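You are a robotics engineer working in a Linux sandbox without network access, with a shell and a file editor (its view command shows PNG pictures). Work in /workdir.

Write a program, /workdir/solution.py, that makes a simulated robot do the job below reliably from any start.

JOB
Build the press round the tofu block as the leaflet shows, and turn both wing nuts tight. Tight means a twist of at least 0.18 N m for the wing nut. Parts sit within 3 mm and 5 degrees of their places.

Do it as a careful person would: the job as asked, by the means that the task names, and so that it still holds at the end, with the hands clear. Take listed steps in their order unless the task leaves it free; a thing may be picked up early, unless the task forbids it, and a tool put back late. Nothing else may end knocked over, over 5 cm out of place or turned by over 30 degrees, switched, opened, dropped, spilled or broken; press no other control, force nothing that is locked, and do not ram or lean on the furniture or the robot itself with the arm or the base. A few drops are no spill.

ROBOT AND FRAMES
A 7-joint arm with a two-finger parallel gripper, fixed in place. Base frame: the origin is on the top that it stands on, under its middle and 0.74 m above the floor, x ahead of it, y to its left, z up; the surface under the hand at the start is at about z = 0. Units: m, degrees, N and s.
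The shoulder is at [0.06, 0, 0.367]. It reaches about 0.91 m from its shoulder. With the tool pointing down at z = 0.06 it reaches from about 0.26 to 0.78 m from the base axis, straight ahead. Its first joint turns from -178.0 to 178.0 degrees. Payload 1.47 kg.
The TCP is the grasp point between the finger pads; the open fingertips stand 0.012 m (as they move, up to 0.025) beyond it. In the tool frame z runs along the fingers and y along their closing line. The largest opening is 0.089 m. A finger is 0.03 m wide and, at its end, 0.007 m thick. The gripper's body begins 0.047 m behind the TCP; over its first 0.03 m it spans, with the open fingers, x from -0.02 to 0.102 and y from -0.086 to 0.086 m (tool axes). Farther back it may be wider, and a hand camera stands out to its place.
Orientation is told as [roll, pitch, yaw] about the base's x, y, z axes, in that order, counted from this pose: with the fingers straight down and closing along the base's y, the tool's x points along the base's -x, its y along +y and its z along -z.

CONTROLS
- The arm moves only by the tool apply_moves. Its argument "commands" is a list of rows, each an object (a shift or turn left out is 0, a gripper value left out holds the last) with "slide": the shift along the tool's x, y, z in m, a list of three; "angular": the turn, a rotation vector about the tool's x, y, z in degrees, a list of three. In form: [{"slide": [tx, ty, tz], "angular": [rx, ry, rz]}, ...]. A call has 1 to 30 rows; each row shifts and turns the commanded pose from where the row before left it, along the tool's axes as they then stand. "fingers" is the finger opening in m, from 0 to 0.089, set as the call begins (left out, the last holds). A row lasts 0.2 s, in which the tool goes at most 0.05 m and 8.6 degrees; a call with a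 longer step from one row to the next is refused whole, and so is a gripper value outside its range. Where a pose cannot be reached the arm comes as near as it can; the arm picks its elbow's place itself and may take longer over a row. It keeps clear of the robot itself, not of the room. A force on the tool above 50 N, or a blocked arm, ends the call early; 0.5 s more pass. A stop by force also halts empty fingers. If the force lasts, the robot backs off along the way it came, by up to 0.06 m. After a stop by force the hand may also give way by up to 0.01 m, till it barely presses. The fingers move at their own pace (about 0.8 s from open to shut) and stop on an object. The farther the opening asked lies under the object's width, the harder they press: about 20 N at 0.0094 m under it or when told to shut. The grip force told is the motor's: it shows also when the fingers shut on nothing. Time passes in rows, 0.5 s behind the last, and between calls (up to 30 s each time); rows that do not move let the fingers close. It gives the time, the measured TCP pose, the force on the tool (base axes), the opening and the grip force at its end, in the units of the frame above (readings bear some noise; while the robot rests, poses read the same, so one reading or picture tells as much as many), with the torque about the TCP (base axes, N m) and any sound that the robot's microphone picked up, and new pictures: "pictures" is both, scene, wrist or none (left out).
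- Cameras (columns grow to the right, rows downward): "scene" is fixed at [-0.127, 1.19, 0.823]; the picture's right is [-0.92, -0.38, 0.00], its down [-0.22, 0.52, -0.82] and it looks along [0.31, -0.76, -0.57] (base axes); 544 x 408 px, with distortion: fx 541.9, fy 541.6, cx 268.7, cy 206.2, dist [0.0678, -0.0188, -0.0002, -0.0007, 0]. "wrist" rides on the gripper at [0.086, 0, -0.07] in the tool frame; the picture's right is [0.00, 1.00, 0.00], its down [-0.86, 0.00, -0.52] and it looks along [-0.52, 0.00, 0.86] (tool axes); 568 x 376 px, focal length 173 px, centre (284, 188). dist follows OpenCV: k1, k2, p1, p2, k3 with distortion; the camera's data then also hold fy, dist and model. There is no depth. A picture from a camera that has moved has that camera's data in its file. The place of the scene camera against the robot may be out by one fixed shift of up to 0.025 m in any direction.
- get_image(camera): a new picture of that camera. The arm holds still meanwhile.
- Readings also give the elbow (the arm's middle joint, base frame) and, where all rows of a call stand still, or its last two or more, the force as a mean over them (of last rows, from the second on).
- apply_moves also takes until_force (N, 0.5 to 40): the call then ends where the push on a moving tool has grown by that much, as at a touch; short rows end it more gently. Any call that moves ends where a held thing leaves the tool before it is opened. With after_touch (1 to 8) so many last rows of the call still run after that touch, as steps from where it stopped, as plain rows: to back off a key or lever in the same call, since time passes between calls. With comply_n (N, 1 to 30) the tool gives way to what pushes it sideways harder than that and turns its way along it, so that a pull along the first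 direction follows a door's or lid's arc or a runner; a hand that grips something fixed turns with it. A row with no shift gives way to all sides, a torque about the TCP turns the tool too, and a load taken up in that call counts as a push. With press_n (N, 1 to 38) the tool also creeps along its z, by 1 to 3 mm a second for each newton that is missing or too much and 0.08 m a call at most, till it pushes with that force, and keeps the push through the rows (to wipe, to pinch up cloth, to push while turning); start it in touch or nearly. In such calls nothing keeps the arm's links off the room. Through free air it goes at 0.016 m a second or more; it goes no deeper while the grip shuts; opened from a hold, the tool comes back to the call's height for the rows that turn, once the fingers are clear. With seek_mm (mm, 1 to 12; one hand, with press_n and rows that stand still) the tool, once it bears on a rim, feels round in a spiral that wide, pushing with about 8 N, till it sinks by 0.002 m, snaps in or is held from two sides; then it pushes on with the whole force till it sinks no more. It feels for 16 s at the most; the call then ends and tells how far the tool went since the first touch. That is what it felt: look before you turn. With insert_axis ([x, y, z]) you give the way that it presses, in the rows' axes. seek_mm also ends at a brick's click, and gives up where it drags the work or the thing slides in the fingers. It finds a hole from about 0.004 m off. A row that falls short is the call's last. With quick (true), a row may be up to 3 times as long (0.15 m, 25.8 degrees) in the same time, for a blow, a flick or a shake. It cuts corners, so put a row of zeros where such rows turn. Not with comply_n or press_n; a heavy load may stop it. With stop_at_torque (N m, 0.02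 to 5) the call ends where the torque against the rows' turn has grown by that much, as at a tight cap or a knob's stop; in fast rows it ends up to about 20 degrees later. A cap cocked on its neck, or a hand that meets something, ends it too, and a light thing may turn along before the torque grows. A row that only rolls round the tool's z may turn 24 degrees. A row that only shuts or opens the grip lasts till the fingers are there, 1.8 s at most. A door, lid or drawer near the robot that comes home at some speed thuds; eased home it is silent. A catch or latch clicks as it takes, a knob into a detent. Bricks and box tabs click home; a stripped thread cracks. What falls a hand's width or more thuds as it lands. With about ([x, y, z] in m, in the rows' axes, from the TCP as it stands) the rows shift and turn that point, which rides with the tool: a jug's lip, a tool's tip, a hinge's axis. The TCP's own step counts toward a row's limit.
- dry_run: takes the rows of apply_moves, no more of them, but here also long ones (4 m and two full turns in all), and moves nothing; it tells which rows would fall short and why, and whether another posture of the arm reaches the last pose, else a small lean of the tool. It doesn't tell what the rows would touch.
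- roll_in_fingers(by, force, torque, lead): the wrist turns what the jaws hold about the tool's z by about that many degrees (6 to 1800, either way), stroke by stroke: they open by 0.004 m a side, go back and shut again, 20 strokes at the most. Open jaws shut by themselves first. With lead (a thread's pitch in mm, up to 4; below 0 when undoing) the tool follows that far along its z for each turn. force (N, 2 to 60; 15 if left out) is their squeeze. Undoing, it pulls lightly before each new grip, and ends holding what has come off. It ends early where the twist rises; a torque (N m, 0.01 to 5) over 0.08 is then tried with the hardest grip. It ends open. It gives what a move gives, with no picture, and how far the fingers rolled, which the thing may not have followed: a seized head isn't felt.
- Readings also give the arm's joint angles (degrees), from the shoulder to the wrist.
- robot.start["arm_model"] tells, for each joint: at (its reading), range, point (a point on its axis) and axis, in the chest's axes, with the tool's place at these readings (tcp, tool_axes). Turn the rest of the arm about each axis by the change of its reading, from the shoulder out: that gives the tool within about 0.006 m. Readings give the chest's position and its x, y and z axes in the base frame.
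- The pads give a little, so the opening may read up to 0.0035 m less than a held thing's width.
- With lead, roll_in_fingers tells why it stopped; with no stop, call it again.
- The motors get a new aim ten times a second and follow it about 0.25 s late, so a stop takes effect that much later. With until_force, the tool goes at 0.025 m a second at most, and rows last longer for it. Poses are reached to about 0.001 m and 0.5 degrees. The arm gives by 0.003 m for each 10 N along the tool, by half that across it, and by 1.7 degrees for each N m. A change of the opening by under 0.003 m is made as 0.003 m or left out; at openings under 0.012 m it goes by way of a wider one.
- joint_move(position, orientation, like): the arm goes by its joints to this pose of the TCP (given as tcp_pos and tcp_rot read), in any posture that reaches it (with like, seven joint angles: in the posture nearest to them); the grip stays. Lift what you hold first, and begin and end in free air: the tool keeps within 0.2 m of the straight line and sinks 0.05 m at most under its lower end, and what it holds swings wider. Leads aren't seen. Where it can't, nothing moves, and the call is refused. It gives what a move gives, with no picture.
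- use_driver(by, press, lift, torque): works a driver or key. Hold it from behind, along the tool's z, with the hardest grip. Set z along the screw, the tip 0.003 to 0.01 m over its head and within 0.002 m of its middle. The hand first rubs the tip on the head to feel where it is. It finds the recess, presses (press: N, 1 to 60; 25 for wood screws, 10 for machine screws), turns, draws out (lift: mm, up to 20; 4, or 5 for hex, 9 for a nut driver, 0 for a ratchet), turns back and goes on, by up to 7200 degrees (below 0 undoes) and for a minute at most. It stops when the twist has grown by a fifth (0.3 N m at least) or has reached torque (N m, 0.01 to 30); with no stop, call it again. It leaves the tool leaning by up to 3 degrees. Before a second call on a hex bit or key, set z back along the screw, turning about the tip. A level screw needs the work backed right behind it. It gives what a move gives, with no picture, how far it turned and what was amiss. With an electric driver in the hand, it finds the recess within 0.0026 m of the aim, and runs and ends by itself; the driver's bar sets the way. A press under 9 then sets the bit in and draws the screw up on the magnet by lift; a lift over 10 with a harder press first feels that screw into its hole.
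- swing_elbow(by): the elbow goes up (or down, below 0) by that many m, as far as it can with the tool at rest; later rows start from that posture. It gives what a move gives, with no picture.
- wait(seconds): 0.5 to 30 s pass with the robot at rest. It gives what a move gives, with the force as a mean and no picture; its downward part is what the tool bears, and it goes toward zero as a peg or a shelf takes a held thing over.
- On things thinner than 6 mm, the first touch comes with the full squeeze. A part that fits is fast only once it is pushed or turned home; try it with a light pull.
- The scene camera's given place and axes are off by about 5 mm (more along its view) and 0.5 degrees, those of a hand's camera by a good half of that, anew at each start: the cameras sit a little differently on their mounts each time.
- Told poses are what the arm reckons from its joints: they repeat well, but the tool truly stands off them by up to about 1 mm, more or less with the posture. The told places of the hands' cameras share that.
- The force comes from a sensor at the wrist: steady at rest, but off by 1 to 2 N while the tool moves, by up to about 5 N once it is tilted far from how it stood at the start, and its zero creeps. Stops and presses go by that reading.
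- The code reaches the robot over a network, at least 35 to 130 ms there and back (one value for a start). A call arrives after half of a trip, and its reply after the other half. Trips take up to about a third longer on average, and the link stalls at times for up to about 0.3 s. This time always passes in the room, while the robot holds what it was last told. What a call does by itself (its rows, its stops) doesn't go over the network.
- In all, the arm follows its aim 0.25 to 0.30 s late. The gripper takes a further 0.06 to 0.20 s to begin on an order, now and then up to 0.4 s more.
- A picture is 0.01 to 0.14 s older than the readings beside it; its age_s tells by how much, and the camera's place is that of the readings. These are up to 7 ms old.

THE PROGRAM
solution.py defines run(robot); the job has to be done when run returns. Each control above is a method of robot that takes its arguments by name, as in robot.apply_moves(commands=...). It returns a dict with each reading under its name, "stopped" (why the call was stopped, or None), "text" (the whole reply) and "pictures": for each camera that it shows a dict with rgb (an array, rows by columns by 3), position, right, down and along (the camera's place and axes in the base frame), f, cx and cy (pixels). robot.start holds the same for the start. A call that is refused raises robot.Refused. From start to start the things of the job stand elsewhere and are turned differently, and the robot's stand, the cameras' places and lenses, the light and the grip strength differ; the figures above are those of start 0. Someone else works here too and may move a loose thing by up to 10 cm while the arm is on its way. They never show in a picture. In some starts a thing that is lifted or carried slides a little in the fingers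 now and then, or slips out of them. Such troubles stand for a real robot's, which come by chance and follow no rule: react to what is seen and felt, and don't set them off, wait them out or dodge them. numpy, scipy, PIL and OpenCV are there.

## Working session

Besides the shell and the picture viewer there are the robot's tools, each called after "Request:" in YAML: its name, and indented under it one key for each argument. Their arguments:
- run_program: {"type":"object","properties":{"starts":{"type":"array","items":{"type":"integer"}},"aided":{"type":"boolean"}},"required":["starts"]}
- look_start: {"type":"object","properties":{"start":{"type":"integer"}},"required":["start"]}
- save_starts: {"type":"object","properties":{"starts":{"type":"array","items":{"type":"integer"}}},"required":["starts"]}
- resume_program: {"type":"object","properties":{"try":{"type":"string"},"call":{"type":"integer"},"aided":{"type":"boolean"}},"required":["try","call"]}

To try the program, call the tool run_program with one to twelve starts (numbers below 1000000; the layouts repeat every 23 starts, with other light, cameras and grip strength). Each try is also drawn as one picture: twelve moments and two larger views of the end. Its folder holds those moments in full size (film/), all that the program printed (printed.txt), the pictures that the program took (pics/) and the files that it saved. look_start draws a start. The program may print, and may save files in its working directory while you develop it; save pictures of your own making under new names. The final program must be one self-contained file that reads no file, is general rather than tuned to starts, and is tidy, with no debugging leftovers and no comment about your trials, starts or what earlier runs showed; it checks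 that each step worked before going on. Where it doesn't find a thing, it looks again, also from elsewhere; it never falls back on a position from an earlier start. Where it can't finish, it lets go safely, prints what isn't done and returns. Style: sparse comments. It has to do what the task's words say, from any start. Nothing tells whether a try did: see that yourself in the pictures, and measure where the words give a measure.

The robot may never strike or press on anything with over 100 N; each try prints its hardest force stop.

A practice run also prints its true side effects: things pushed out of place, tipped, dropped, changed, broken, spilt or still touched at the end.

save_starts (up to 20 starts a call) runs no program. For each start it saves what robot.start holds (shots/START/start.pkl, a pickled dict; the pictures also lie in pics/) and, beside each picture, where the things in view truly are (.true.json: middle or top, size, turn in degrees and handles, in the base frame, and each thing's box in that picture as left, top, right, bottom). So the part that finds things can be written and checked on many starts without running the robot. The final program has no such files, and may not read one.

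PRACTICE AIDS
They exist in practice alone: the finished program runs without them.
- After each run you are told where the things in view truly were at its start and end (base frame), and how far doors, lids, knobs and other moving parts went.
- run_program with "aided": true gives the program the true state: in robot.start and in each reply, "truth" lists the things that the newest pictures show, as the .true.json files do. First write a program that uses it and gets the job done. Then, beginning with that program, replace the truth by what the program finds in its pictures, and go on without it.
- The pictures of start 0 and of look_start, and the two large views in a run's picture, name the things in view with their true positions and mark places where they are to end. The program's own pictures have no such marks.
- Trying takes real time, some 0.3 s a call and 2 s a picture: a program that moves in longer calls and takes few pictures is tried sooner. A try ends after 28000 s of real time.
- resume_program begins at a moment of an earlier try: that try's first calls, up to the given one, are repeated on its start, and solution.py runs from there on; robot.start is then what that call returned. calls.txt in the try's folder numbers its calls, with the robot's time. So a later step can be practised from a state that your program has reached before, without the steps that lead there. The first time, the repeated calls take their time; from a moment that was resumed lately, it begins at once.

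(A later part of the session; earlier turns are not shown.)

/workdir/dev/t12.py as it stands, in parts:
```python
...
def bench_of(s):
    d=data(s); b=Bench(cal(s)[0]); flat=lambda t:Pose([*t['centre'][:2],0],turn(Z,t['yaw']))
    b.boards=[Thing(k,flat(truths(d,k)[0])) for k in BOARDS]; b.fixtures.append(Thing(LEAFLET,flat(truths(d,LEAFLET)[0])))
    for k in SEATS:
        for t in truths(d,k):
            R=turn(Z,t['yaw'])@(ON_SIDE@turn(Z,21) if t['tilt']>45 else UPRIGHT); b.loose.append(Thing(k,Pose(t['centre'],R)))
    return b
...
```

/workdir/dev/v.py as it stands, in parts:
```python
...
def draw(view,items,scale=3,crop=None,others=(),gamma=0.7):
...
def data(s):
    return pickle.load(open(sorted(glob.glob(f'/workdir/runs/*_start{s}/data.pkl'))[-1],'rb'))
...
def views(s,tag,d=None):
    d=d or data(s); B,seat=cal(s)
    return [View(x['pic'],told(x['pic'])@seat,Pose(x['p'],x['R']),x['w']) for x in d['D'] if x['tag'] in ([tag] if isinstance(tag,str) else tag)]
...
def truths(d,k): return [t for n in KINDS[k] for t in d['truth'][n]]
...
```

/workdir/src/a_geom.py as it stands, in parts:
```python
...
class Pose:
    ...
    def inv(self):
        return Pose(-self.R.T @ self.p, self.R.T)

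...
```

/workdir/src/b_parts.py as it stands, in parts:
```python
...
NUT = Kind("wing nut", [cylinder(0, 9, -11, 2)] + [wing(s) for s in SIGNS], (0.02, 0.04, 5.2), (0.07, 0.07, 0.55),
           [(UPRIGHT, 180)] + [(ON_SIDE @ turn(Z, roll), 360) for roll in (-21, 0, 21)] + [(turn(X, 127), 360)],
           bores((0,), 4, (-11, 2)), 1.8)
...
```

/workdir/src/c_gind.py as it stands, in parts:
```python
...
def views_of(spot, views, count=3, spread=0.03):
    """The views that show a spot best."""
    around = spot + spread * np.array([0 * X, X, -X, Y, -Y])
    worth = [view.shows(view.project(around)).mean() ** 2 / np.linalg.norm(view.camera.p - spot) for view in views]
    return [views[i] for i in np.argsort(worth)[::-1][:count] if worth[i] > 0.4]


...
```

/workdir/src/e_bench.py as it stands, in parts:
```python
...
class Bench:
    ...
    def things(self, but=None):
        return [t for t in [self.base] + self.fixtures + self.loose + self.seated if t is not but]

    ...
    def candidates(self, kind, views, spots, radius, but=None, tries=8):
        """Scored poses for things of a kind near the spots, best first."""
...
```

```bash
cd /workdir && cat src/d_arm.py src/e_bench.py
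```

```text
# ---------------------------------------------------------------- the arm

SHOULDER = np.array([0.06, 0.0, 0.367])
UPPER_ARM, FOREARM, WRIST = (0.293, 0.0525), (0.3425, 0.0775), (0.2468, 0.076)  # length and offset
TOOL_DOWN = np.diag([-1.0, 1.0, -1.0])
WIDE_OPEN = 0.089


class Failed(Exception):
    """A step didn't work."""


def pointing_down(p, camera_side):
    """The tool at p, fingers down, with its camera toward the given heading."""
    return Pose(p, turn(Z, camera_side + 180) @ TOOL_DOWN)


def around_shoulder(azimuth, radius, z):
    return SHOULDER * [1, 1, 0] + turn(Z, azimuth) @ [radius, 0, z]


def dot(a, b):
    return (a * b).sum(-1, keepdims=True)


def posture(tool):
    """The easiest joint angles for a tool pose, and their strain: 0 at ease, 1 and more where they aren't usable."""
    def angle(a, b, axis):
        return np.arctan2(dot(np.cross(a, b), axis), dot(a, b))

    def link_axis(link, length, offset):
        return unit(link * length + np.cross(elbow_axis, link) * offset)

    roll, branch = (column.reshape(-1, 1) for column in np.meshgrid(np.radians(np.arange(-168, 169, 3)), SIGNS))
    offset, hinge = tool.x * np.cos(roll) - tool.y * np.sin(roll), -tool.y * np.cos(roll) - tool.x * np.sin(roll)
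    wrist = tool.p - SHOULDER - WRIST[0] * tool.z - WRIST[1] * offset
    upper, fore, span = np.hypot(*UPPER_ARM), np.hypot(*FOREARM), np.sqrt(dot(wrist, wrist))

    # The elbow lies on a circle round the line to the wrist, and in the plane that the wrist bends in.
    line, along_line = wrist / span, (upper ** 2 - fore ** 2 + span ** 2) / (2 * span)
    across = unit(hinge - line * dot(hinge, line))
    aside = (span - along_line) * dot(hinge, line) / np.maximum(dot(hinge, across), 1e-9)
    rest = upper ** 2 - along_line ** 2 - aside ** 2
    elbow = line * along_line + across * aside + np.cross(line, across) * branch * np.sqrt(np.abs(rest))

    elbow_axis = unit(np.cross(elbow, wrist))
    upper_axis, fore_axis = link_axis(elbow, UPPER_ARM[0], -UPPER_ARM[1]), link_axis(wrist - elbow, *FOREARM)
    side = unit(np.cross(Z, upper_axis))
    side *= np.where(dot(side, elbow_axis) < 0, -1, 1)
    joints = np.degrees(np.hstack([angle(Y, side, Z), angle(Z, upper_axis, side), angle(side, elbow_axis, upper_axis),
                                   angle(upper_axis, fore_axis, elbow_axis) % (2 * np.pi),
                                   angle(elbow_axis, hinge, fore_axis), angle(fore_axis, tool.z, hinge), roll]))
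    loads = np.hstack([(joints - [0, 0, 0, 110, 0, 42, 0]) / [172, 112, 120, 69.5, 150, 125, 170],
                       np.sqrt(np.abs(elbow_axis[:, 2:]) / 0.7)])
    strains = np.where((rest > 0) & (dot(elbow_axis, np.cross(Z, wrist)) > 0), loads ** 8, np.inf).sum(1)
    return joints[strains.argmin()], np.abs(loads[strains.argmin()]).max() if np.isfinite(strains.min()) else np.inf


def between(a, b, share):
    return Pose(a.p + (b.p - a.p) * share, a.R @ cv2.Rodrigues(cv2.Rodrigues(a.R.T @ b.R)[0] * share)[0])


def steps(a, b, stride=0.045, twist=8.0):
    n = int(max(a.distance(b) / stride, a.angle(b) / twist)) + 1
    return [between(a, b, (i + 1) / n) for i in range(n)]


class Arm:
    """The robot's controls in the base frame. aim is the commanded pose, pose the measured one."""

    def __init__(self, robot):
        self.robot = robot
        self._read(robot.start)
        self.aim = self.pose

    def _read(self, reply):
        self.reply = reply
        turned = Rotation.from_euler("xyz", reply["tcp_rot"], degrees=True).as_matrix()
        self.pose = Pose(reply["tcp_pos"], turned @ TOOL_DOWN)
        self.joints, self.opening = np.array(reply["joint angles"]), reply["gripper_width"]
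        self.force, self.torque = np.array(reply["ft_force"]), np.array(reply["ft_torque"])
        self.squeeze, self.stopped = reply["gripper_force"], reply["stopped"]

    def _rows(self, path):
        moves = [a.inv() @ b for a, b in zip([self.aim] + path, path)]
        return [{"slide": m.p.tolist(), "angular": Rotation.from_matrix(m.R).as_rotvec(degrees=True).tolist()}
                for m in moves]

    def follow(self, path, **options):
        """Runs through the poses, one row each. Tells whether the tool got to the last."""
        for first in range(0, len(path), 30):
            part = path[first:first + 30]
            self._read(self.robot.apply_moves(commands=self._rows(part), **options))
            if self.stopped or self.pose.distance(part[-1]) > 5 * MM or self.pose.angle(part[-1]) > 3:
                passed = [p for a, b in zip([self.aim] + part, part) for p in steps(a, b, 0.2 * MM, 0.2)]
                self.aim = min(passed, key=lambda p: p.distance(self.pose) + MM * p.angle(self.pose))
                if self.aim.distance(self.pose) > 3 * MM or self.aim.angle(self.pose) > 2:
                    self.aim = self.pose
                return False
            self.aim = part[-1]
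        return True

    def line(self, goal, stride=0.045, **options):
        return self.follow(steps(self.aim, goal, stride), **options)

    def move(self, goal, stride=0.045, **options):
        if not self.line(goal, stride, **options):
            raise Failed(f"the hand didn't get there ({self.stopped or 'out of reach'})")

    def rest(self, rows=2, **options):
        self.follow([self.aim] * rows, **options)

    def grip(self, opening):
        self.rest(1, fingers=float(np.clip(opening, 0, WIDE_OPEN)))

    def can_follow(self, poses):
        path = [p for a, b in zip([self.aim] + poses, poses) for p in steps(a, b, 0.06, 15)]
        return len(path) <= 30 and "would fall short" not in self.robot.dry_run(commands=self._rows(path))

    def swing_to(self, goal):
        """Goes by the joints, into the elbow-up posture. For free air only."""
        joints, strain = posture(goal)
        if strain > 1.05:
            raise Failed("a pose is out of reach")
        angles = Rotation.from_matrix(goal.R @ TOOL_DOWN).as_euler("xyz", degrees=True)
        try:
            self._read(self.robot.joint_move(position=goal.p.tolist(), orientation=angles.tolist(),
                                             like=joints.tolist()))
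        except self.robot.Refused as refusal:
            raise Failed(f"the arm can't go there ({refusal})")
        self.aim = goal
        if self.stopped or self.pose.distance(goal) > 5 * MM:
            self.aim = self.pose
            raise Failed(f"the arm stopped on its way ({self.stopped})")


# ---------------------------------------------------------------- what lies where

SURE = 0.3


class Thing:
    def __init__(self, kind, pose):
        self.kind, self.pose = kind, pose

    def __iter__(self):
        return iter((self.kind, self.pose))

    top = property(lambda self: self.pose(self.kind.corners)[:, 2].max())


class Bench:
    def __init__(self, base):
        self.base = Thing(BASE, base)
        self.boards, self.fixtures, self.loose, self.seated = [], [Thing(ROBOT_STAND, Pose())], [], []

    def things(self, but=None):
        return [t for t in [self.base] + self.fixtures + self.loose + self.seated if t is not but]

    def floor(self, points):
        """The height of the table, board or base plate under the points."""
        level = np.zeros(np.shape(points)[:-1])
        for kind, pose in self.boards + [self.base]:
            size = kind.pieces[0].max(0)
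            level = np.where(np.all(np.abs(pose.inv()(points))[..., :2] < size[:2], axis=-1), size[2], level)
        return level

    def find_surroundings(self, views):
        def best(kind, found):
            return max((fit(kind, pose, views_of(pose.p, views, 4, 0.15), slack=FLAT, reaches=(12, 9, 6, 4, 3, 2))
                        for _, pose in itertools.islice(apart(found, 0.03, 5), 25)),
                       key=lambda result: result[1], default=(None, 0))

        middle = self.base.pose.p
        for kind in BOARDS:
            pose, score = best(kind, sightings(kind, kind.rests, views, middle, 0.5))
            self.boards += [Thing(kind, pose)] * int(score > SURE)
        facing = [(middle + turn(Z, yaw) @ (0.3 * Y), [(turn(Z, yaw), 1)]) for yaw in range(0, 360, 6)]
        pose, score = best(LEAFLET, [s for spot, rests in facing
                                     for s in sightings(LEAFLET, rests, views_of(spot, views, 4, 0.15), spot, 0.1)])
        self.fixtures += [Thing(LEAFLET, pose)] * int(score > SURE)

    def settle(self, kind, pose, views, others):
        """Fits a loose thing to the pictures, lying flat or across an edge. Returns how sure that is, and the pose."""
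        level = self.floor(pose.p)
        levels = np.unique(self.floor(pose(kind.corners * 1.15)))
        slack = (20, 20, 1, 8, 8, 30) if kind is NUT and pose.tilt > 45 else FLAT
        shifts = [0 * X] + [sign * 7 * MM * unit(np.cross(Z, pose.x)) for sign in SIGNS if kind.radius > 0.05]
        fits = [fit(kind, kind.resting(pose, level).shifted(shift), views, others, slack) for shift in shifts]
        fits += [fit(kind, kind.resting(pose, other), views, others, slack) for other in levels if other != level]
        pose, score = max(fits, key=lambda result: result[1])
        if len(levels) > 1:
            leaning, better = fit(kind, pose, views, others, (20, 20, 4, 8, 8, 30), (6, 6, 4, 3, 2, 2))
            if better > score + 0.05:
                pose, score = leaning, better
        return score * np.sqrt(np.clip(colour_contrast(kind, pose, views) / 0.45, 0, 1)), pose

    def candidates(self, kind, views, spots, radius, but=None, tries=8):
        """Scored poses for things of a kind near the spots, best first."""
        others = self.things(but)

        def vacant(pose):
            return all(other.distance(place.inv()(pose.p[None]))[0] > 2 * MM for other, place in others)

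        found = [(score, pose) for spot in spots for score, pose in
                 sightings(kind, kind.rests, views_of(spot, views), [*spot[:2], self.floor(spot)], radius)]
        likely = itertools.islice((pose for _, pose in apart(found, kind.radius / 2, 25) if vacant(pose)), tries)
        fitted = [self.settle(kind, pose, views_of(pose.p, views), others) for pose in likely]
        return list(apart([item for item in fitted if item[0] > SURE and vacant(item[1])], 0.8 * kind.radius))

    def missing(self, kind):
        return len(SEATS[kind]) - sum(thing.kind is kind for thing in self.loose + self.seated)

    def take_stock(self, views):
        """Looks for the parts that aren't accounted for: on the boards first, then farther round them."""
        grid = level_grid(self.base.pose.p, 0, 0.12, 7).reshape(-1, 3)
        distance = np.min([np.linalg.norm(grid - pose.p, axis=1) for _, pose in self.boards + [self.base]], axis=0)
        for reach, sure in (0.22, 0.5), (0.4, 0.4):
            for kind in filter(self.missing, SEATS):
                found = self.candidates(kind, views, grid[distance < reach], 0.06, tries=14 * self.missing(kind))
                self.loose += [Thing(kind, pose) for score, pose in found[:self.missing(kind)] if score > sure]
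```

```bash
cd /workdir && cat src/f_plan.py dev/common.py dev/x0.py dev/v.py dev/t12.py
```

```text
# ---------------------------------------------------------------- choosing grasps

class Room:
    """The things on the bench as upright blocks, to keep the hand clear of them."""

    def __init__(self, bench, but=None):
        self.bench, self.blocks = bench, []
        self.slopes = [thing for thing in bench.fixtures if thing.kind is LEAFLET]
        for kind, pose in bench.things(but):
            for piece in [] if kind is LEAFLET else [kind.corners] if kind is NUT else kind.pieces:
                middle, size, yaw = cv2.minAreaRect(np.float32(pose(piece)[:, :2]))
                top = Pose([*middle, pose(piece)[:, 2].max()], turn(Z, yaw))
                self.blocks.append((top.inv(), np.array([*size, 0]) / 2))

    def gap(self, points, enough=0.015):
        """The least distance of the points from any thing, up to enough."""
        low, high = points.min(0), points.max(0)
        for frame, half in self.blocks:
            if np.linalg.norm(frame((low + high) / 2)[:2]) < np.linalg.norm((high - low)[:2]) / 2 + half.sum() + enough:
                local = frame(points[points[:, 2] < enough - frame.p[2]])
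                local[:, :2] = np.abs(local[:, :2])
                enough = np.linalg.norm(np.maximum(local - half, 0), axis=1).min(initial=enough)
        return min([enough] + [kind.distance(pose.inv()(points)).min() - 5 * MM for kind, pose in self.slopes])

    def cost(self, tool, *openings):
        """How awkward a pose of the hand is; infinite where it can't be taken."""
        effort = posture(tool)[1]
        wrist_out, tool_out = (np.linalg.norm((p - SHOULDER)[:2]) for p in (tool.p - 0.33 * tool.z, tool.p))
        if effort >= 1 or wrist_out > max(0.52, tool_out + 0.13):
            return np.inf
        points = tool(np.vstack([finger_skin(round(opening / MM)) for opening in openings] + [HOUSING]))
        low = points[points[:, 2] < 0.012]
        gap = self.gap(points)
        if gap < 1.5 * MM or np.any(low[:, 2] < self.bench.floor(low) - 0.5 * MM):
            return np.inf
        return 2 * effort ** 6 + (6 * MM / gap) ** 1.5


class Grasp:
    """A pose of the tool on a part, in the part's frame. fits: the part can go into the press held so."""

    def __init__(self, tool, width, play, cost, fits=True):
        self.tool, self.width, self.opening, self.cost, self.fits = tool, width * MM, (width + play) * MM, cost, fits


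def pinch(point, camera_side, width, depth, pitch=0, lean=0):
    """The tool with its fingertips depth mm beyond a point, at an opening of width mm."""
    R = pointing_down(point, camera_side).R @ turn(X, lean) @ turn(Y, pitch)
    return Pose(point - R[:, 2] * (fingertip(width * MM) - depth * MM), R)


def upright_grasps(kind):
    def family(width, play, depths, pitches=(0,), shifts=(0,), leans=(0,), sides=(0, 180), extra=0.0):
        for side, depth, pitch, shift, lean in itertools.product(sides, depths, pitches, shifts, leans):
            cost = extra + (pitch / 25) ** 2 + abs(shift) / 25 + abs(lean) / 5 + (depths[0] - depth) / 8
            point = kind.high * Z + turn(Z, side) @ X * shift * MM
            yield Grasp(pinch(point, side, width, depth, pitch, lean), width, play, cost, fits=lean == 0)

    if kind is TOFU:
        return [*family(54, 14, (28, 20), (0, -10, 10, -20, 20, 30), (0, -10, 10)),
                *family(54, 10, (18, 13), (0, -15, 15), leans=(-6, 6, -12, 12, -18, 18))]
    if kind is LONG_SIDE:
        return [*family(10, 12, (14,), (0, -12, 12), (0, -15, 15))]
    if kind is SHORT_SIDE:
        return [*family(10, 10, (10,), (-20, 20, -26, 26), (0, -4, 4, -8, 8))]
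    if kind is LID:
        return [*family(30, 14, (18, 13), (0, -15, 15, -30, 30)),
                *family(50, 14, (18, 13), (0, -15, 15, -30, 30), sides=(90, 270), extra=0.5)]
    if kind is BAR:
        return [*family(30, 14, (13, 10), (0, -10, 10), (0, -15, 15, -30, 30))]
    if kind is COLLAR:
        return [*family(24, 12, (10,), shifts=(0, -7, 7), sides=range(0, 360, 15))]
    return [*family(42, 12, (13,), shifts=(0, -8, 8))]


def lying_grasps(kind, pose):
    """Grasps from straight above on a part that has to be stood up first."""
    corners = pose(kind.corners)
    floor, top = corners[:, 2].min(), corners[:, 2].max()
    if kind in (NUT, COLLAR):
        point, reach = (pose(10 * MM * Z), floor) if kind is NUT else (pose.p, floor + 5 * MM)
        ways = [(heading(pose.z) + side, point + unit(pose.z * [1, 1, 0]) * shift * MM, 1.5 * (shift < 0))
                for side in (0, 180) for shift in (6, -6)]
    else:
        reach = max(floor + 2 * MM, top - 0.4 * (top - floor) - 4 * MM)
        ways = [(heading(pose.x) + side, pose.p, 0) for side in (0, 180)]
    for side, point, cost in ways:
        width = np.ptp(corners @ turn(Z, side)[:, 1]) / MM
        yield Grasp(pose.inv() @ pinch([*point[:2], reach], side, width, 0), width, 12, cost, fits=False)


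LEVEL = 30
GRASPS = {kind: upright_grasps(kind) for kind in SEATS}
RIGHTS_ITSELF = {NUT: 32, COLLAR: 40, TOFU: 48, BAR: 50}  # the tilt from which it falls upright


def right_way_up(kind, pose):
    return pose @ Pose(R=UPSIDE_DOWN) if kind in (TOFU, BAR, COLLAR) and pose.z[2] < 0 else pose


def best_seat(room, kind, grasp, seats):
    """The cost and the pose of the easiest of the seats for a part held so."""
    if not grasp.fits:
        return np.inf, None
    turns = range(0, 360, 15 if kind in (COLLAR, NUT) else 180)
    poses = [seat @ Pose(R=turn(Z, yaw)) for seat in seats for yaw in turns]
    costs = [room.cost(room.bench.base.pose @ pose @ grasp.tool, grasp.opening) for pose in poses]
    return min(costs), poses[np.argmin(costs)]


class Planner:
    """Finds how to take a part so that it gets to one of its seats, if need be by way of a stop on the bench."""
    STOP = 8

    def __init__(self, bench, thing, seats):
        self.bench, self.kind, self.room = bench, thing.kind, Room(bench, thing)
        self.seat_cost = functools.cache(lambda grasp: best_seat(self.room, self.kind, grasp, seats)[0])

    def spots(self):
        """Level, empty places on the boards at an easy reach."""
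        grid = np.vstack([pose(level_grid(0 * X, 0.01, 0.025, 4).reshape(-1, 3)) for _, pose in self.bench.boards])
        around = box(1, 1, (0,)) / MM * (0.7 * self.kind.radius + 0.01)
        scored = []
        for spot in grid:
            gap = self.room.gap(spot[None], 0.15) - self.kind.radius
            if gap > 0.01 and np.ptp(self.bench.floor(spot + around)) == 0:
                scored.append((gap - abs(np.linalg.norm((spot - SHOULDER)[:2]) - 0.36) / 2, Pose(spot)))
        return [pose.p for _, pose in itertools.islice(apart(scored, 0.06), 3)]

    def grasps(self, pose, ahead=1):
        """The grasps that serve for the part at a pose, with their costs, best first."""
        found, bound = [], np.inf
        for grasp in sorted(GRASPS[self.kind] if pose.tilt < LEVEL else lying_grasps(self.kind, pose),
                            key=lambda g: g.cost):
            if grasp.cost > bound:
                break
            cost = grasp.cost + self.room.cost(pose @ grasp.tool, grasp.width, grasp.opening)
            if cost < bound:
                if pose.tilt < LEVEL:
                    cost += min(self.seat_cost(grasp), self.STOP)
                else:
                    cost += self.STOP * (1 if self.kind is not NUT or grasp.tool.x[2] > 0 else 2)
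                found.append((cost, grasp))
                bound = min(bound, cost + 99 * ahead)
        return sorted(found, key=lambda item: item[0])

    def stop(self, grasp, pose):
        """Where and how to put down a part that was taken at a pose, to take it anew."""
        limit = RIGHTS_ITSELF.get(self.kind, 0)
        tilts = [0] if pose.tilt < LEVEL else [*np.unique(np.linspace(0, limit, 9))]
        ways = [(tilt / 10, turn(np.cross(pose.z, Z), pose.tilt - tilt) @ pose.R, swing(pose.z, Z) @ pose.R)
                for tilt in tilts] + [(self.STOP, pose.R, pose.R)] * int(pose.tilt > LEVEL)
        options = []
        for spot, yaw, (cost, put, rest) in itertools.product(self.spots, range(0, 360, 15), ways):
            put, rest = (self.kind.resting(Pose(spot, turn(Z, yaw) @ R), spot[2]) for R in (put, rest))
            options.append((cost + self.room.cost(put.shifted(MM * Z) @ grasp.tool, grasp.opening), put, rest))
        best, chosen = np.inf, None
        for cost, put, rest in sorted(options, key=lambda option: option[0])[:30]:
            if cost < best:
                cost += min([c for c, _ in self.grasps(rest, 0)], default=np.inf)
                best, chosen = min((best, chosen), (cost, (put, rest)), key=lambda item: item[0])
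        return chosen

import pickle
np.set_printoptions(suppress=True,linewidth=200,precision=4)
def show(p): return f"{(p.p*1000).round(1)} rpy {Rotation.from_matrix(p.R).as_euler('xyz',degrees=True).round(1)}"
TRUTH={}
def note(r):
    t=r.get('truth') or []
    for n in set(x['name'] for x in t):
        new=[x for x in t if x['name']==n]
        old=[o for o in TRUTH.get(n,[]) if all(np.linalg.norm(np.subtract(o['centre'],x['centre']))>0.005 for x in new)]
        TRUTH[n]=(new+old)[:2 if n in('wing nut','black collar') or 'side' in n else 1]
LOG=open('log.txt','w') if __name__!='__main__' else None
def log(*a): print(*a,file=LOG,flush=True)
class Rig:
    def __init__(s,robot):
        s.robot=robot; s.a=Arm(robot); s.seat=Pose(); note(robot.start)
    def look(s):
        r=s.robot.get_image(camera='wrist'); note(r); c=r['pictures']['wrist']
        U,_,V=np.linalg.svd(np.stack([c['right'],c['down'],c['along']],1))
        return View(c,Pose(c['position'],U@V)@s.seat,s.a.pose,s.a.opening)
    def go(s,T):
        a=s.a; a.move(a.aim.at_height(0.24)); a.swing_to(T.at_height(0.24)); a.move(T)
    def calib(s):
        a=s.a; b=TRUTH['tofu press base'][0]; c=np.array(b['centre']); az=heading(c-SHOULDER); V=[]
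        ys=sorted([b['yaw']+90,b['yaw']-90],key=lambda y:abs(wrap(y-az)))
        for y in [az-100,az+100,ys[0]]:
            a.swing_to(pointing_down([c[0],c[1],0.19],y)); V.append(s.look())
        a.move(a.aim.at_height(0.11),fingers=0.04); V.append(s.look())
        s.B,s.seat,sc=calibrate(Pose([*c[:2],0],turn(Z,b['yaw'])),V); log('cal',sc,show(s.B),show(s.seat))
    def st(s,tag):
        a=s.a; log(tag,'t',a.reply['clock'],show(a.pose),'w',a.opening,'g',a.squeeze,'F',a.force,'T',a.torque,a.stopped,[l for l in a.reply['text'].split('\n') if 'sound' in l.lower() or 'note' in l.lower()])
def nearest_yaw(c,yaw):
    return min([yaw,yaw+180],key=lambda y:abs(wrap(y-heading(c-SHOULDER))))
import sys,glob,pickle,json
exec(''.join(open(f).read() for f in sorted(glob.glob('/workdir/src/*.py'))))
from u import load,loadpic,tile
np.set_printoptions(suppress=True,linewidth=200,precision=4)
def draw(view,items,scale=3,crop=None,others=(),gamma=0.7):
    im=cv2.resize((255*(view.rgb[:,:,::-1]/255.)**gamma).astype(np.uint8)*1,None,fx=scale,fy=scale,interpolation=cv2.INTER_CUBIC)
    cs,_=cv2.findContours(cv2.resize(view.clear,None,fx=scale,fy=scale),cv2.RETR_LIST,cv2.CHAIN_APPROX_SIMPLE); cv2.drawContours(im,cs,-1,(255,128,0),1)
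    allp=[]
    for solid,pose in items:
        e=Edges(view,solid,pose,[o for o in list(items)+list(others) if o[1] is not pose],2)
        for p,a in zip(e.pixels,e.agreement()):
            q=(p+0.5)*scale-0.5; allp.append(q)
            cv2.circle(im,tuple((q*16).astype(int)),20,(0,int(255*a),int(255*(1-a))),-1,cv2.LINE_AA,4)
    if crop and allp:
        c=(np.min(allp,0)+np.max(allp,0))/2; im=cv2.getRectSubPix(im,(crop,crop) if np.isscalar(crop) else crop,tuple(c.round()))
    return im
def show(p): return f"{(p.p*1000).round(1)} rpy {Rotation.from_matrix(p.R).as_euler('xyz',degrees=True).round(1)}"
def data(s):
    return pickle.load(open(sorted(glob.glob(f'/workdir/runs/*_start{s}/data.pkl'))[-1],'rb'))
def told(c):
    U,_,V=np.linalg.svd(np.stack([c['right'],c['down'],c['along']],1)); return Pose(c['position'],U@V)
def cal(s):
    c=pickle.load(open('/workdir/dev/cal.pkl','rb'))[s]; return Pose(c[0],c[1]),Pose(c[2],c[3])
def views(s,tag,d=None):
    d=d or data(s); B,seat=cal(s)
    return [View(x['pic'],told(x['pic'])@seat,Pose(x['p'],x['R']),x['w']) for x in d['D'] if x['tag'] in ([tag] if isinstance(tag,str) else tag)]
NAMES={'tofu':'tofu block','lid':'press lid','bar':'press bar','collar':'black collar','nut':'wing nut','long side':'long mould side','short side':'short mould side','base':'tofu press base','green':'green board','teal':'teal board','leaflet':'tofu press leaflet'}
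KINDS={BASE:['tofu press base'],BOARDS[0]:['green board'],BOARDS[1]:['teal board'],LEAFLET:['tofu press leaflet'],TOFU:['tofu block'],LONG_SIDE:['long mould side'],SHORT_SIDE:['short mould side'],LID:['press lid'],BAR:['press bar'],COLLAR:['black collar'],NUT:['wing nut']}
def truths(d,k): return [t for n in KINDS[k] for t in d['truth'][n]]
def err(d,k,P): return min(np.linalg.norm((P.p-t['centre'])[:2]) for t in truths(d,k))*1000
cv2.setNumThreads(1)
from v import *
import time
def bench_of(s):
    d=data(s); b=Bench(cal(s)[0]); flat=lambda t:Pose([*t['centre'][:2],0],turn(Z,t['yaw']))
    b.boards=[Thing(k,flat(truths(d,k)[0])) for k in BOARDS]; b.fixtures.append(Thing(LEAFLET,flat(truths(d,LEAFLET)[0])))
    for k in SEATS:
        for t in truths(d,k):
            R=turn(Z,t['yaw'])@(ON_SIDE@turn(Z,21) if t['tilt']>45 else UPRIGHT); b.loose.append(Thing(k,Pose(t['centre'],R)))
    return b
if __name__=='__main__':
  for s in map(int,sys.argv[1:]):
    b=bench_of(s); o=f'{s}'; t0=time.time()
    for k in SEATS:
        seats=list(SEATS[k]); o+=' |'+k.name[:3]
        for th in [t for t in b.loose if t.kind is k]:
            pl=Planner(b,th,seats); o+=' '
            for i in range(4):
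                G=pl.grasps(th.pose,0)
                if not G: o+='NOGRASP'; break
                c,g=G[0]; o+=f'{c:.1f}'
                if pl.seat_cost(g)<pl.STOP: break
                st=pl.stop(g,th.pose)
                if not st: o+='NOSTOP'; break
                o+=f'>{st[0].tilt:.0f}>'; th.pose=st[1]
            S=best_seat(pl.room,k,g,seats)[1] or seats[0]
            seats=[x for x in seats if x.distance(S)>0.01]; b.loose.remove(th); b.seated.append(Thing(k,b.base.pose@S))
    print(o,f'{time.time()-t0:.0f}s',flush=True)
```

View /workdir/start0/pics/000_scene.png

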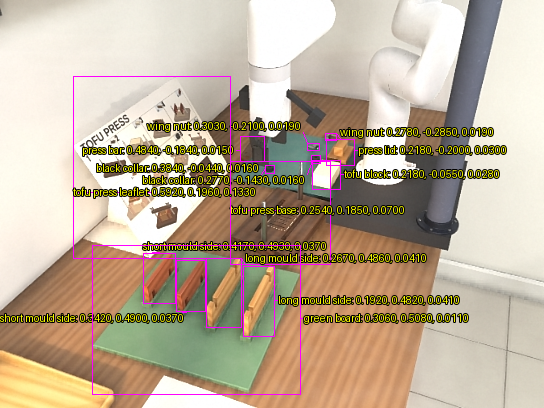

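```bash
cd /workdir/dev && export OMP_NUM_THREADS=1 OPENBLAS_NUM_THREADS=1 && cat > t14.py <<'E'
from t12 import *
ims=[]
for s in range(23):
    b=bench_of(s); im=np.full((330,420,3),255,np.uint8)
    P=lambda p:(np.stack([210-p[...,1]*250,260-p[...,0]*250],-1)*16).astype(np.int32)
    for th in b.boards+b.things():
        for pc in th.kind.pieces:
            col=(0,160,0) if th in b.boards else (0,0,255) if th.pose.tilt>45 else (0,0,0)
            cv2.polylines(im,[cv2.convexHull(P(th.pose(pc)))],True,col,1,cv2.LINE_AA,4)
    cv2.putText(im,str(s),(5,20),0,0.7,(255,0,0),2); ims.append(im)
ims.append(ims[0]*0)
cv2.imwrite('/workdir/tmp/lay.png',np.vstack([np.hstack(ims[i:i+4]) for i in range(0,24,4)]))
E
python3 t14.py; (python3 t12.py 0 1 2 3 4 5 6 7 8 9 10 11 > /tmp/a.txt & python3 t12.py 12 13 14 15 16 17 18 19 20 21 22 > /tmp/b.txt; wait; cat /tmp/a.txt /tmp/b.txt)
```

```text
0 |tof 8.4 |lon 2.4 3.0 |sho 3.2 3.6 |lid 2.3 |bar 1.6 |col 2.3 3.7 |win 8.5>16>0.6 8.4>20>2.0 14s
1 |tof 11.6>0>2.2 |lon 2.0 2.1 |sho 3.3 3.4 |lid 1.8 |bar 1.1 |col 3.5 2.4 |win 9.8>16>0.5 8.7>20>0.9 14s
2 |tof 2.6 |lon 2.0 2.0 |sho 3.2 3.3 |lid 2.3 |bar 1.0 |col 3.1 9.3>90>8.3>90>8.3>90>8.3>90> |win 8.8>20>0.6 NOGRASP 10s
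3 |tof 2.9 |lon 2.0 2.0 |sho 3.1 3.4 |lid 1.8 |bar 0.9 |col 2.3 3.0 |win 8.4>20>0.6 NOGRASP 11s
4 |tof 10.4>0>2.3 |lon 2.0 2.1 |sho 3.2 3.4 |lid 1.8 |bar 0.9 |col 2.5 2.8 |win NOGRASP NOGRASP 15s
5 |tof 2.6 |lon 2.0 2.1 |sho 3.2 3.3 |lid 1.3 |bar 0.9 |col 2.4 2.3 |win NOGRASP NOGRASP 9s
6 |tof 3.2 |lon 2.0 2.1 |sho 3.3 3.5 |lid 1.8 |bar 2.5 |col 2.2 2.8 |win 8.5>20>0.6 8.6>20>0.7 13s
7 |tof 2.4 |lon 2.8 3.1 |sho 3.3 3.2 |lid 1.3 |bar 1.1 |col 2.1 NOGRASP |win 8.3>20>0.6 NOGRASP 7s
8 |tof 10.3>0>2.5 |lon 2.0 2.0 |sho 3.2 3.4 |lid 1.6 |bar 1.0 |col 2.7 2.4 |win 8.6>20>0.5 8.6>20>0.8 20s
9 |tof 2.8 |lon 2.0 2.1 |sho 3.3 3.5 |lid 1.9 |bar 1.0 |col 2.2 3.1 |win 0.9 8.3>20>1.1 10s
10 |tof 3.1 |lon 2.1 2.3 |sho 3.3 3.6 |lid 1.7 |bar 1.2 |col 2.5 3.4 |win 8.6>16>0.5 8.3>20>1.8 12s
11 |tof 2.6 |lon 2.0 2.1 |sho 3.2 3.4 |lid 1.8 |bar 1.0 |col 2.3 2.3 |win 8.6>20>0.6 NOGRASP 10s
12 |tof 11.0>0>2.4 |lon 2.0 2.0 |sho 3.2 3.4 |lid 1.8 |bar 1.1 |col 2.7 2.3 |win 8.3>20>0.6 NOGRASP 16s
13 |tof 12.8>0>2.9 |lon 2.0 2.0 |sho 3.2 3.4 |lid 1.8 |bar 0.9 |col 2.5 3.0 |win 8.7>20>0.6 8.4>20>0.7 15s
14 |tof 2.9 |lon 2.0 2.2 |sho 3.3 3.4 |lid 1.6 |bar 1.0 |col 5.8 3.0 |win NOGRASP 8.3>20>0.9 6s
15 |tof 3.3 |lon 2.0 2.1 |sho 3.2 3.4 |lid 1.6 |bar 0.9 |col 2.1 2.2 |win 8.6>20>0.6 8.3>20>0.6 12s
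16 |tof 2.8 |lon 2.0 2.1 |sho 3.2 3.5 |lid 1.9 |bar 1.0 |col 2.5 2.7 |win 8.6>20>0.6 NOGRASP 9s
17 |tof 12.0>0>2.4 |lon 2.0 2.2 |sho 3.3 3.4 |lid 1.6 |bar 1.7 |col 2.9 2.6 |win 8.6>20>0.6 NOGRASP 15s
18 |tof 10.4>0>2.2 |lon 2.0 2.0 |sho 3.2 3.4 |lid 1.8 |bar 1.0 |col 2.7 2.7 |win 1.0 8.6>20>0.7 12s
19 |tof 2.5 |lon 2.0 2.1 |sho 3.3 3.4 |lid 1.9 |bar 1.6 |col 2.2 2.6 |win 8.5>20>0.6 8.3>20>0.8 12s
20 |tof 11.8>0>4.1 |lon 2.0 2.0 |sho 3.2 3.3 |lid 1.8 |bar 0.9 |col 2.4 2.6 |win NOGRASP NOGRASP 7s
21 |tof 2.4 |lon 2.0 2.2 |sho 3.3 3.4 |lid 2.0 |bar 1.0 |col 2.5 2.5 |win 8.5>20>0.6 NOGRASP 9s
22 |tof 2.7 |lon 2.0 2.1 |sho 3.2 3.3 |lid 1.7 |bar 0.9 |col NOGRASP 2.8 |win 8.6>20>0.6 NOGRASP 6s
```

View /workdir/tmp/lay.png

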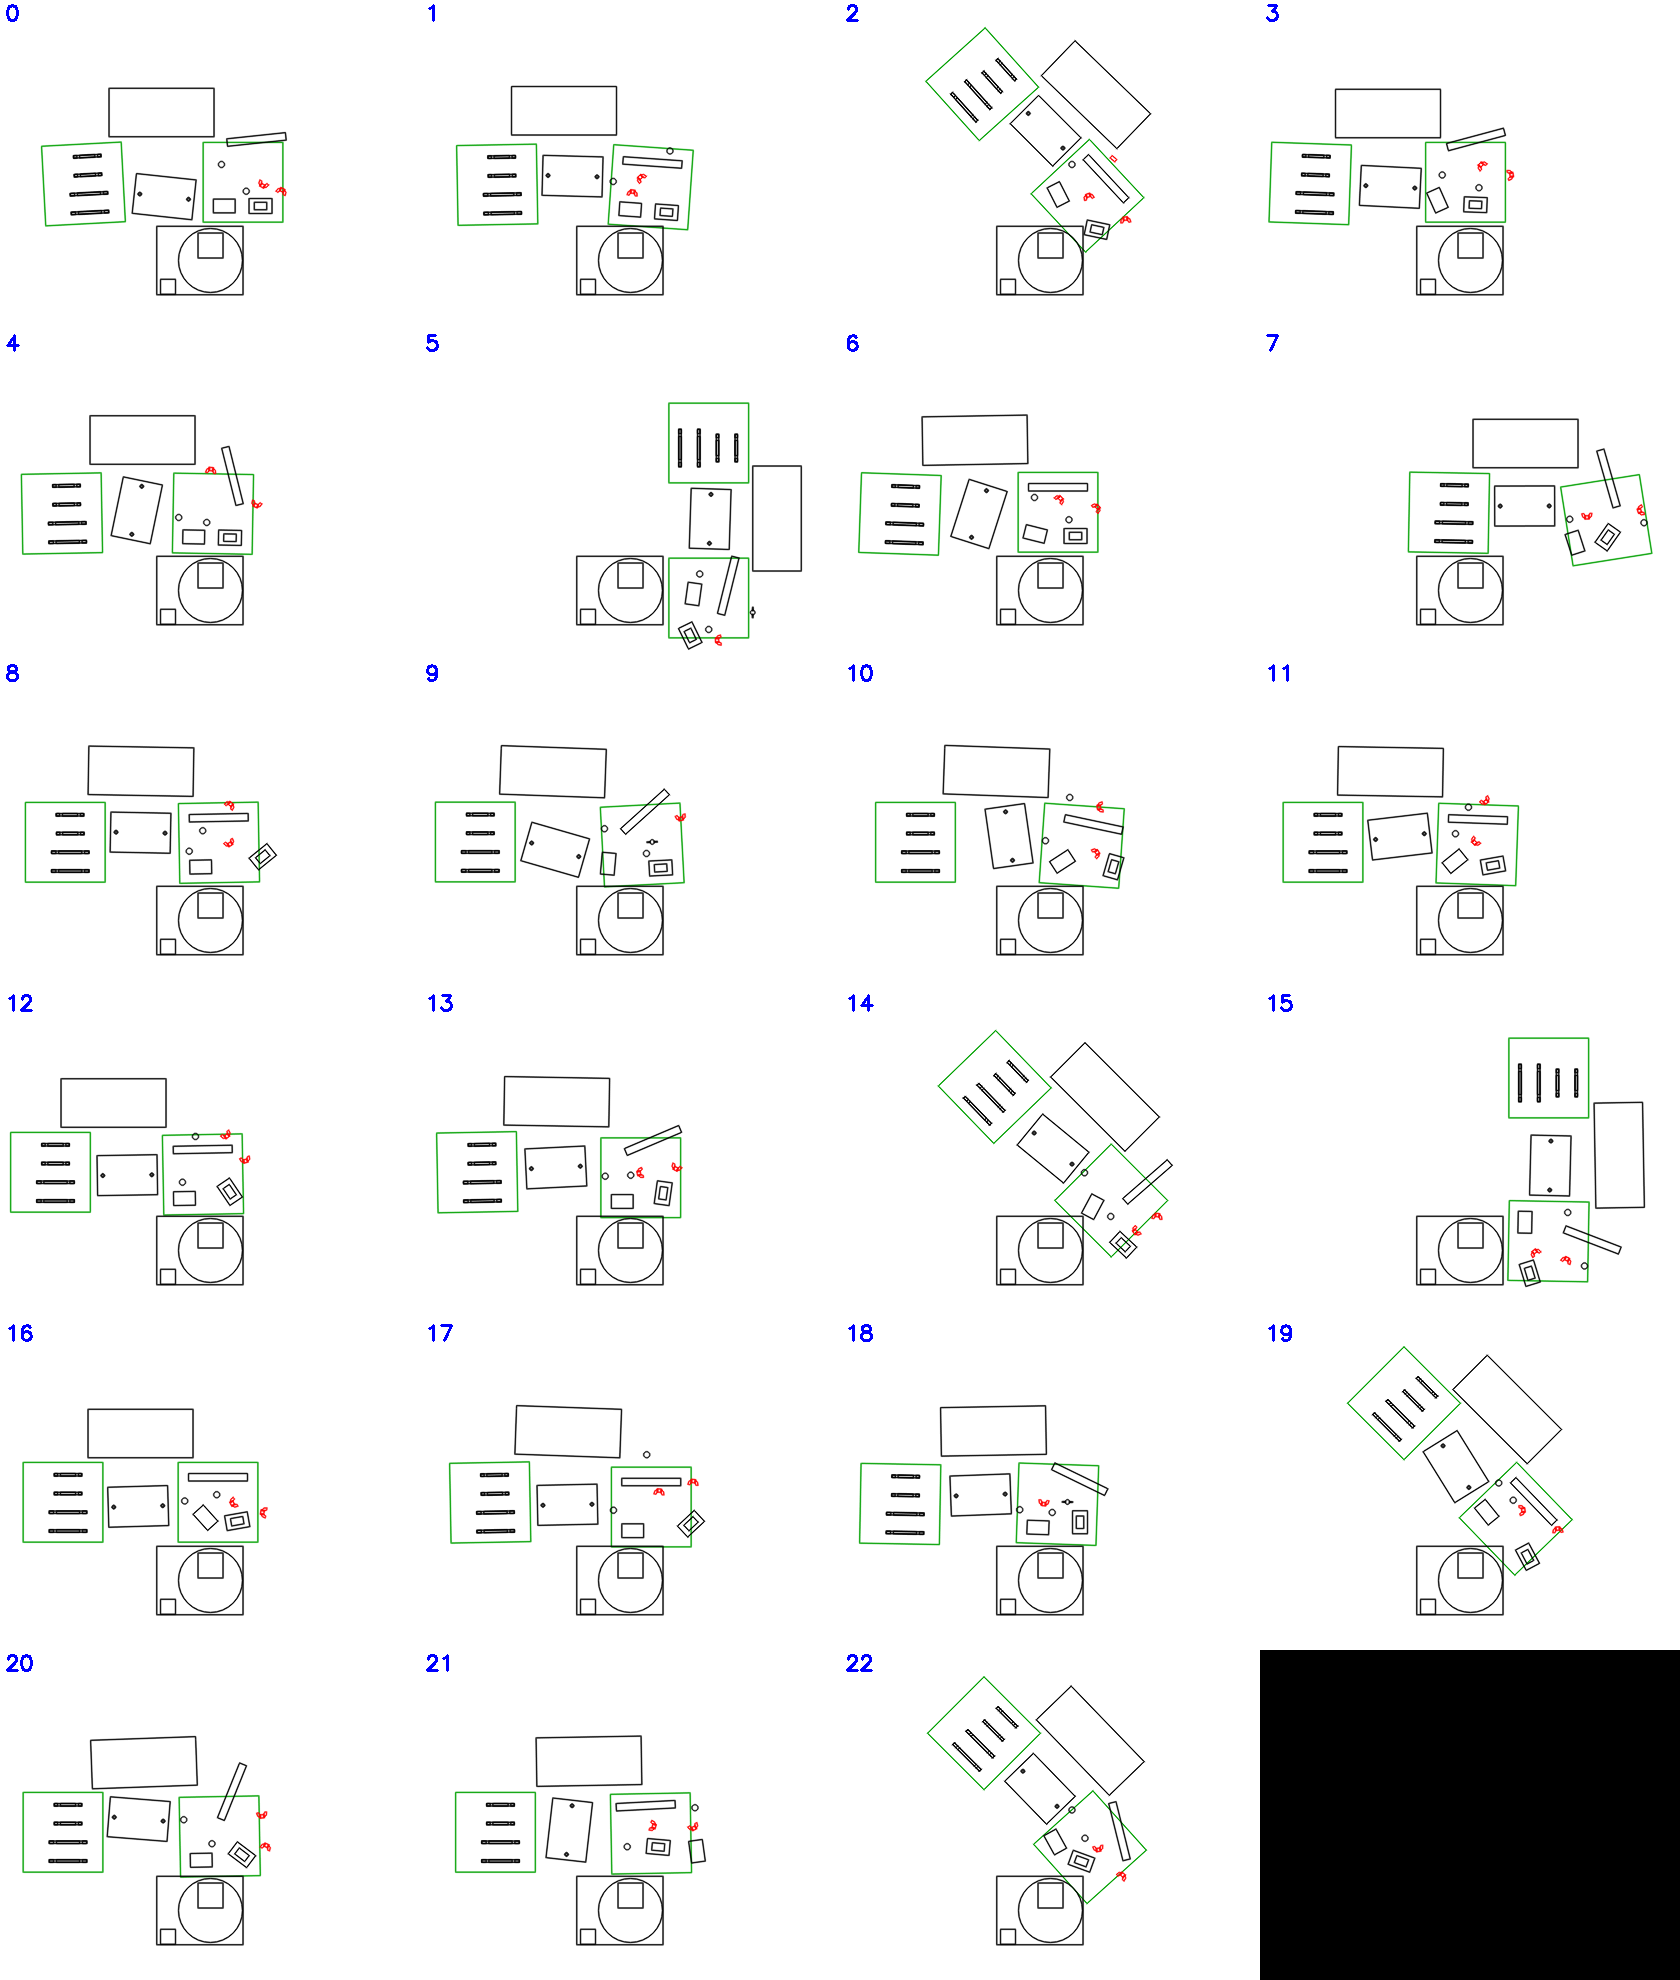

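```bash
cd /workdir/dev && export OMP_NUM_THREADS=1 OPENBLAS_NUM_THREADS=1 && cat > t15.py <<'E'
from t12 import *
ims=[]; out={}
for s in range(23):
    b=bench_of(s); d=data(s)
    if s==0: print(sorted(set(x['tag'] for x in d['D'])), truths(d,NUT)[0])
    V=views(s,[x['tag'] for x in d['D']],d)
    for i,th in enumerate([t for t in b.loose if t.kind is NUT]):
        q=b.boards[1].pose.inv()(th.pose.p); e=(np.abs(q[:2]).max()-0.1595)*1000
        c=b.candidates(NUT,V,[th.pose.p],0.015,but=th)
        if c: out[s,i]=(c[0][1].p,c[0][1].R)
        if abs(e)<35:
            P=c[0][1] if c else th.pose
            print(s,i,f'edge {e:.0f} z {th.pose.p[2]*1000:.0f} tilt {truths(d,NUT)[i]["tilt"]}', c and f'{c[0][0]:.2f} tilt {P.tilt:.0f} roll {np.degrees(np.arcsin(P.x[2])):.0f} d {((P.p-th.pose.p)*1000).round(1)}')
            im=draw(views_of(P.p,V)[0],[(NUT,P)],3,200); cv2.putText(im,f'{s}',(3,18),0,0.6,(0,0,255),2); ims.append(im)
pickle.dump(out,open('nuts.pkl','wb'))
while len(ims)%7: ims.append(ims[0]*0)
cv2.imwrite('/workdir/tmp/n.png',np.vstack([np.hstack(ims[i:i+7]) for i in range(0,len(ims),7)]))
E
python3 t15.py
```

```text
['base', 'black collar', 'high black collar', 'high long mould side', 'high press bar', 'high press lid', 'high short mould side', 'high tofu block', 'high wing nut', 'long mould side', 'press bar', 'press lid', 'short mould side', 'start', 'survey', 'tofu block', 'wing nut'] {'name': 'wing nut', 'centre': [0.278, -0.285, 0.019], 'size': [0.042, 0.018, 0.022], 'yaw': -115.0, 'tilt': 90, 'foot_top_z': [0.01, 0.028]}
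0 0 edge -5 z 19 tilt 90 0.65 tilt 89 roll 0 d [ 0.4 -1.1  0. ]
2 1 edge 14 z 9 tilt 101 0.64 tilt 100 roll 8 d [-0.2 -0.3  0.8]
3 1 edge 21 z 9 tilt 90 0.59 tilt 92 roll -0 d [ 0.6 -1.2  0.8]
4 0 edge 14 z 9 tilt 90 0.72 tilt 89 roll 18 d [-0.4 -0.2 -0.2]
4 1 edge 13 z 9 tilt 90 0.55 tilt 92 roll 25 d [-0.6  0.7  0.2]
5 0 edge 16 z 11 tilt 0 0.60 tilt 0 roll 0 d [ 0.1  0.8 -0.1]
5 1 edge 10 z 9 tilt 89 0.70 tilt 92 roll 15 d [0.7 1.  0.5]
6 1 edge -5 z 19 tilt 90 0.54 tilt 91 roll 0 d [ 0.1 -1.6  0.1]
7 1 edge -18 z 19 tilt 90 0.58 tilt 90 roll -1 d [-0.1  0.6  0.6]
8 0 edge -9 z 19 tilt 90 0.42 tilt 89 roll 1 d [ 0.5 -0.2  0.5]
9 1 edge -0 z 19 tilt 90 0.63 tilt 93 roll 0 d [-0.3  0.9  0.7]
10 1 edge -1 z 19 tilt 90 0.54 tilt 87 roll -0 d [0.3 0.2 0.7]
11 1 edge 16 z 9 tilt 90 0.58 tilt 97 roll 0 d [-1.7 -1.  -0.1]
12 0 edge -4 z 19 tilt 90 0.58 tilt 91 roll -0 d [-0.5 -0.1  0.9]
12 1 edge 10 z 9 tilt 88 0.70 tilt 90 roll 20 d [-1.5  0.1  0.6]
13 1 edge -17 z 19 tilt 90 0.64 tilt 90 roll -1 d [-0.4 -0.8  0.4]
14 0 edge 15 z 9 tilt 90 0.60 tilt 91 roll -19 d [0.9 0.2 0.4]
14 1 edge -3 z 19 tilt 90 0.61 tilt 90 roll 3 d [0.2 0.5 1.1]
16 1 edge 22 z 8 tilt 125 0.61 tilt 125 roll -2 d [-0.2  0.7  0.5]
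17 1 edge 8 z 9 tilt 88 0.53 tilt 88 roll -21 d [ 0.1 -1.2  0.3]
19 1 edge -11 z 19 tilt 90 0.61 tilt 89 roll 0 d [-0.2  0.7  0.5]
20 0 edge 25 z 9 tilt 90 0.67 tilt 87 roll -18 d [-0.9  0.7 -0.4]
20 1 edge 11 z 9 tilt 89 0.59 tilt 89 roll 19 d [-1.2  0.   0.3]
21 1 edge 11 z 9 tilt 89 0.62 tilt 89 roll 20 d [ 0.   0.7 -0.5]
22 1 edge 11 z 9 tilt 90 0.59 tilt 87 roll -19 d [ 0.1 -0.8  0.2]
```

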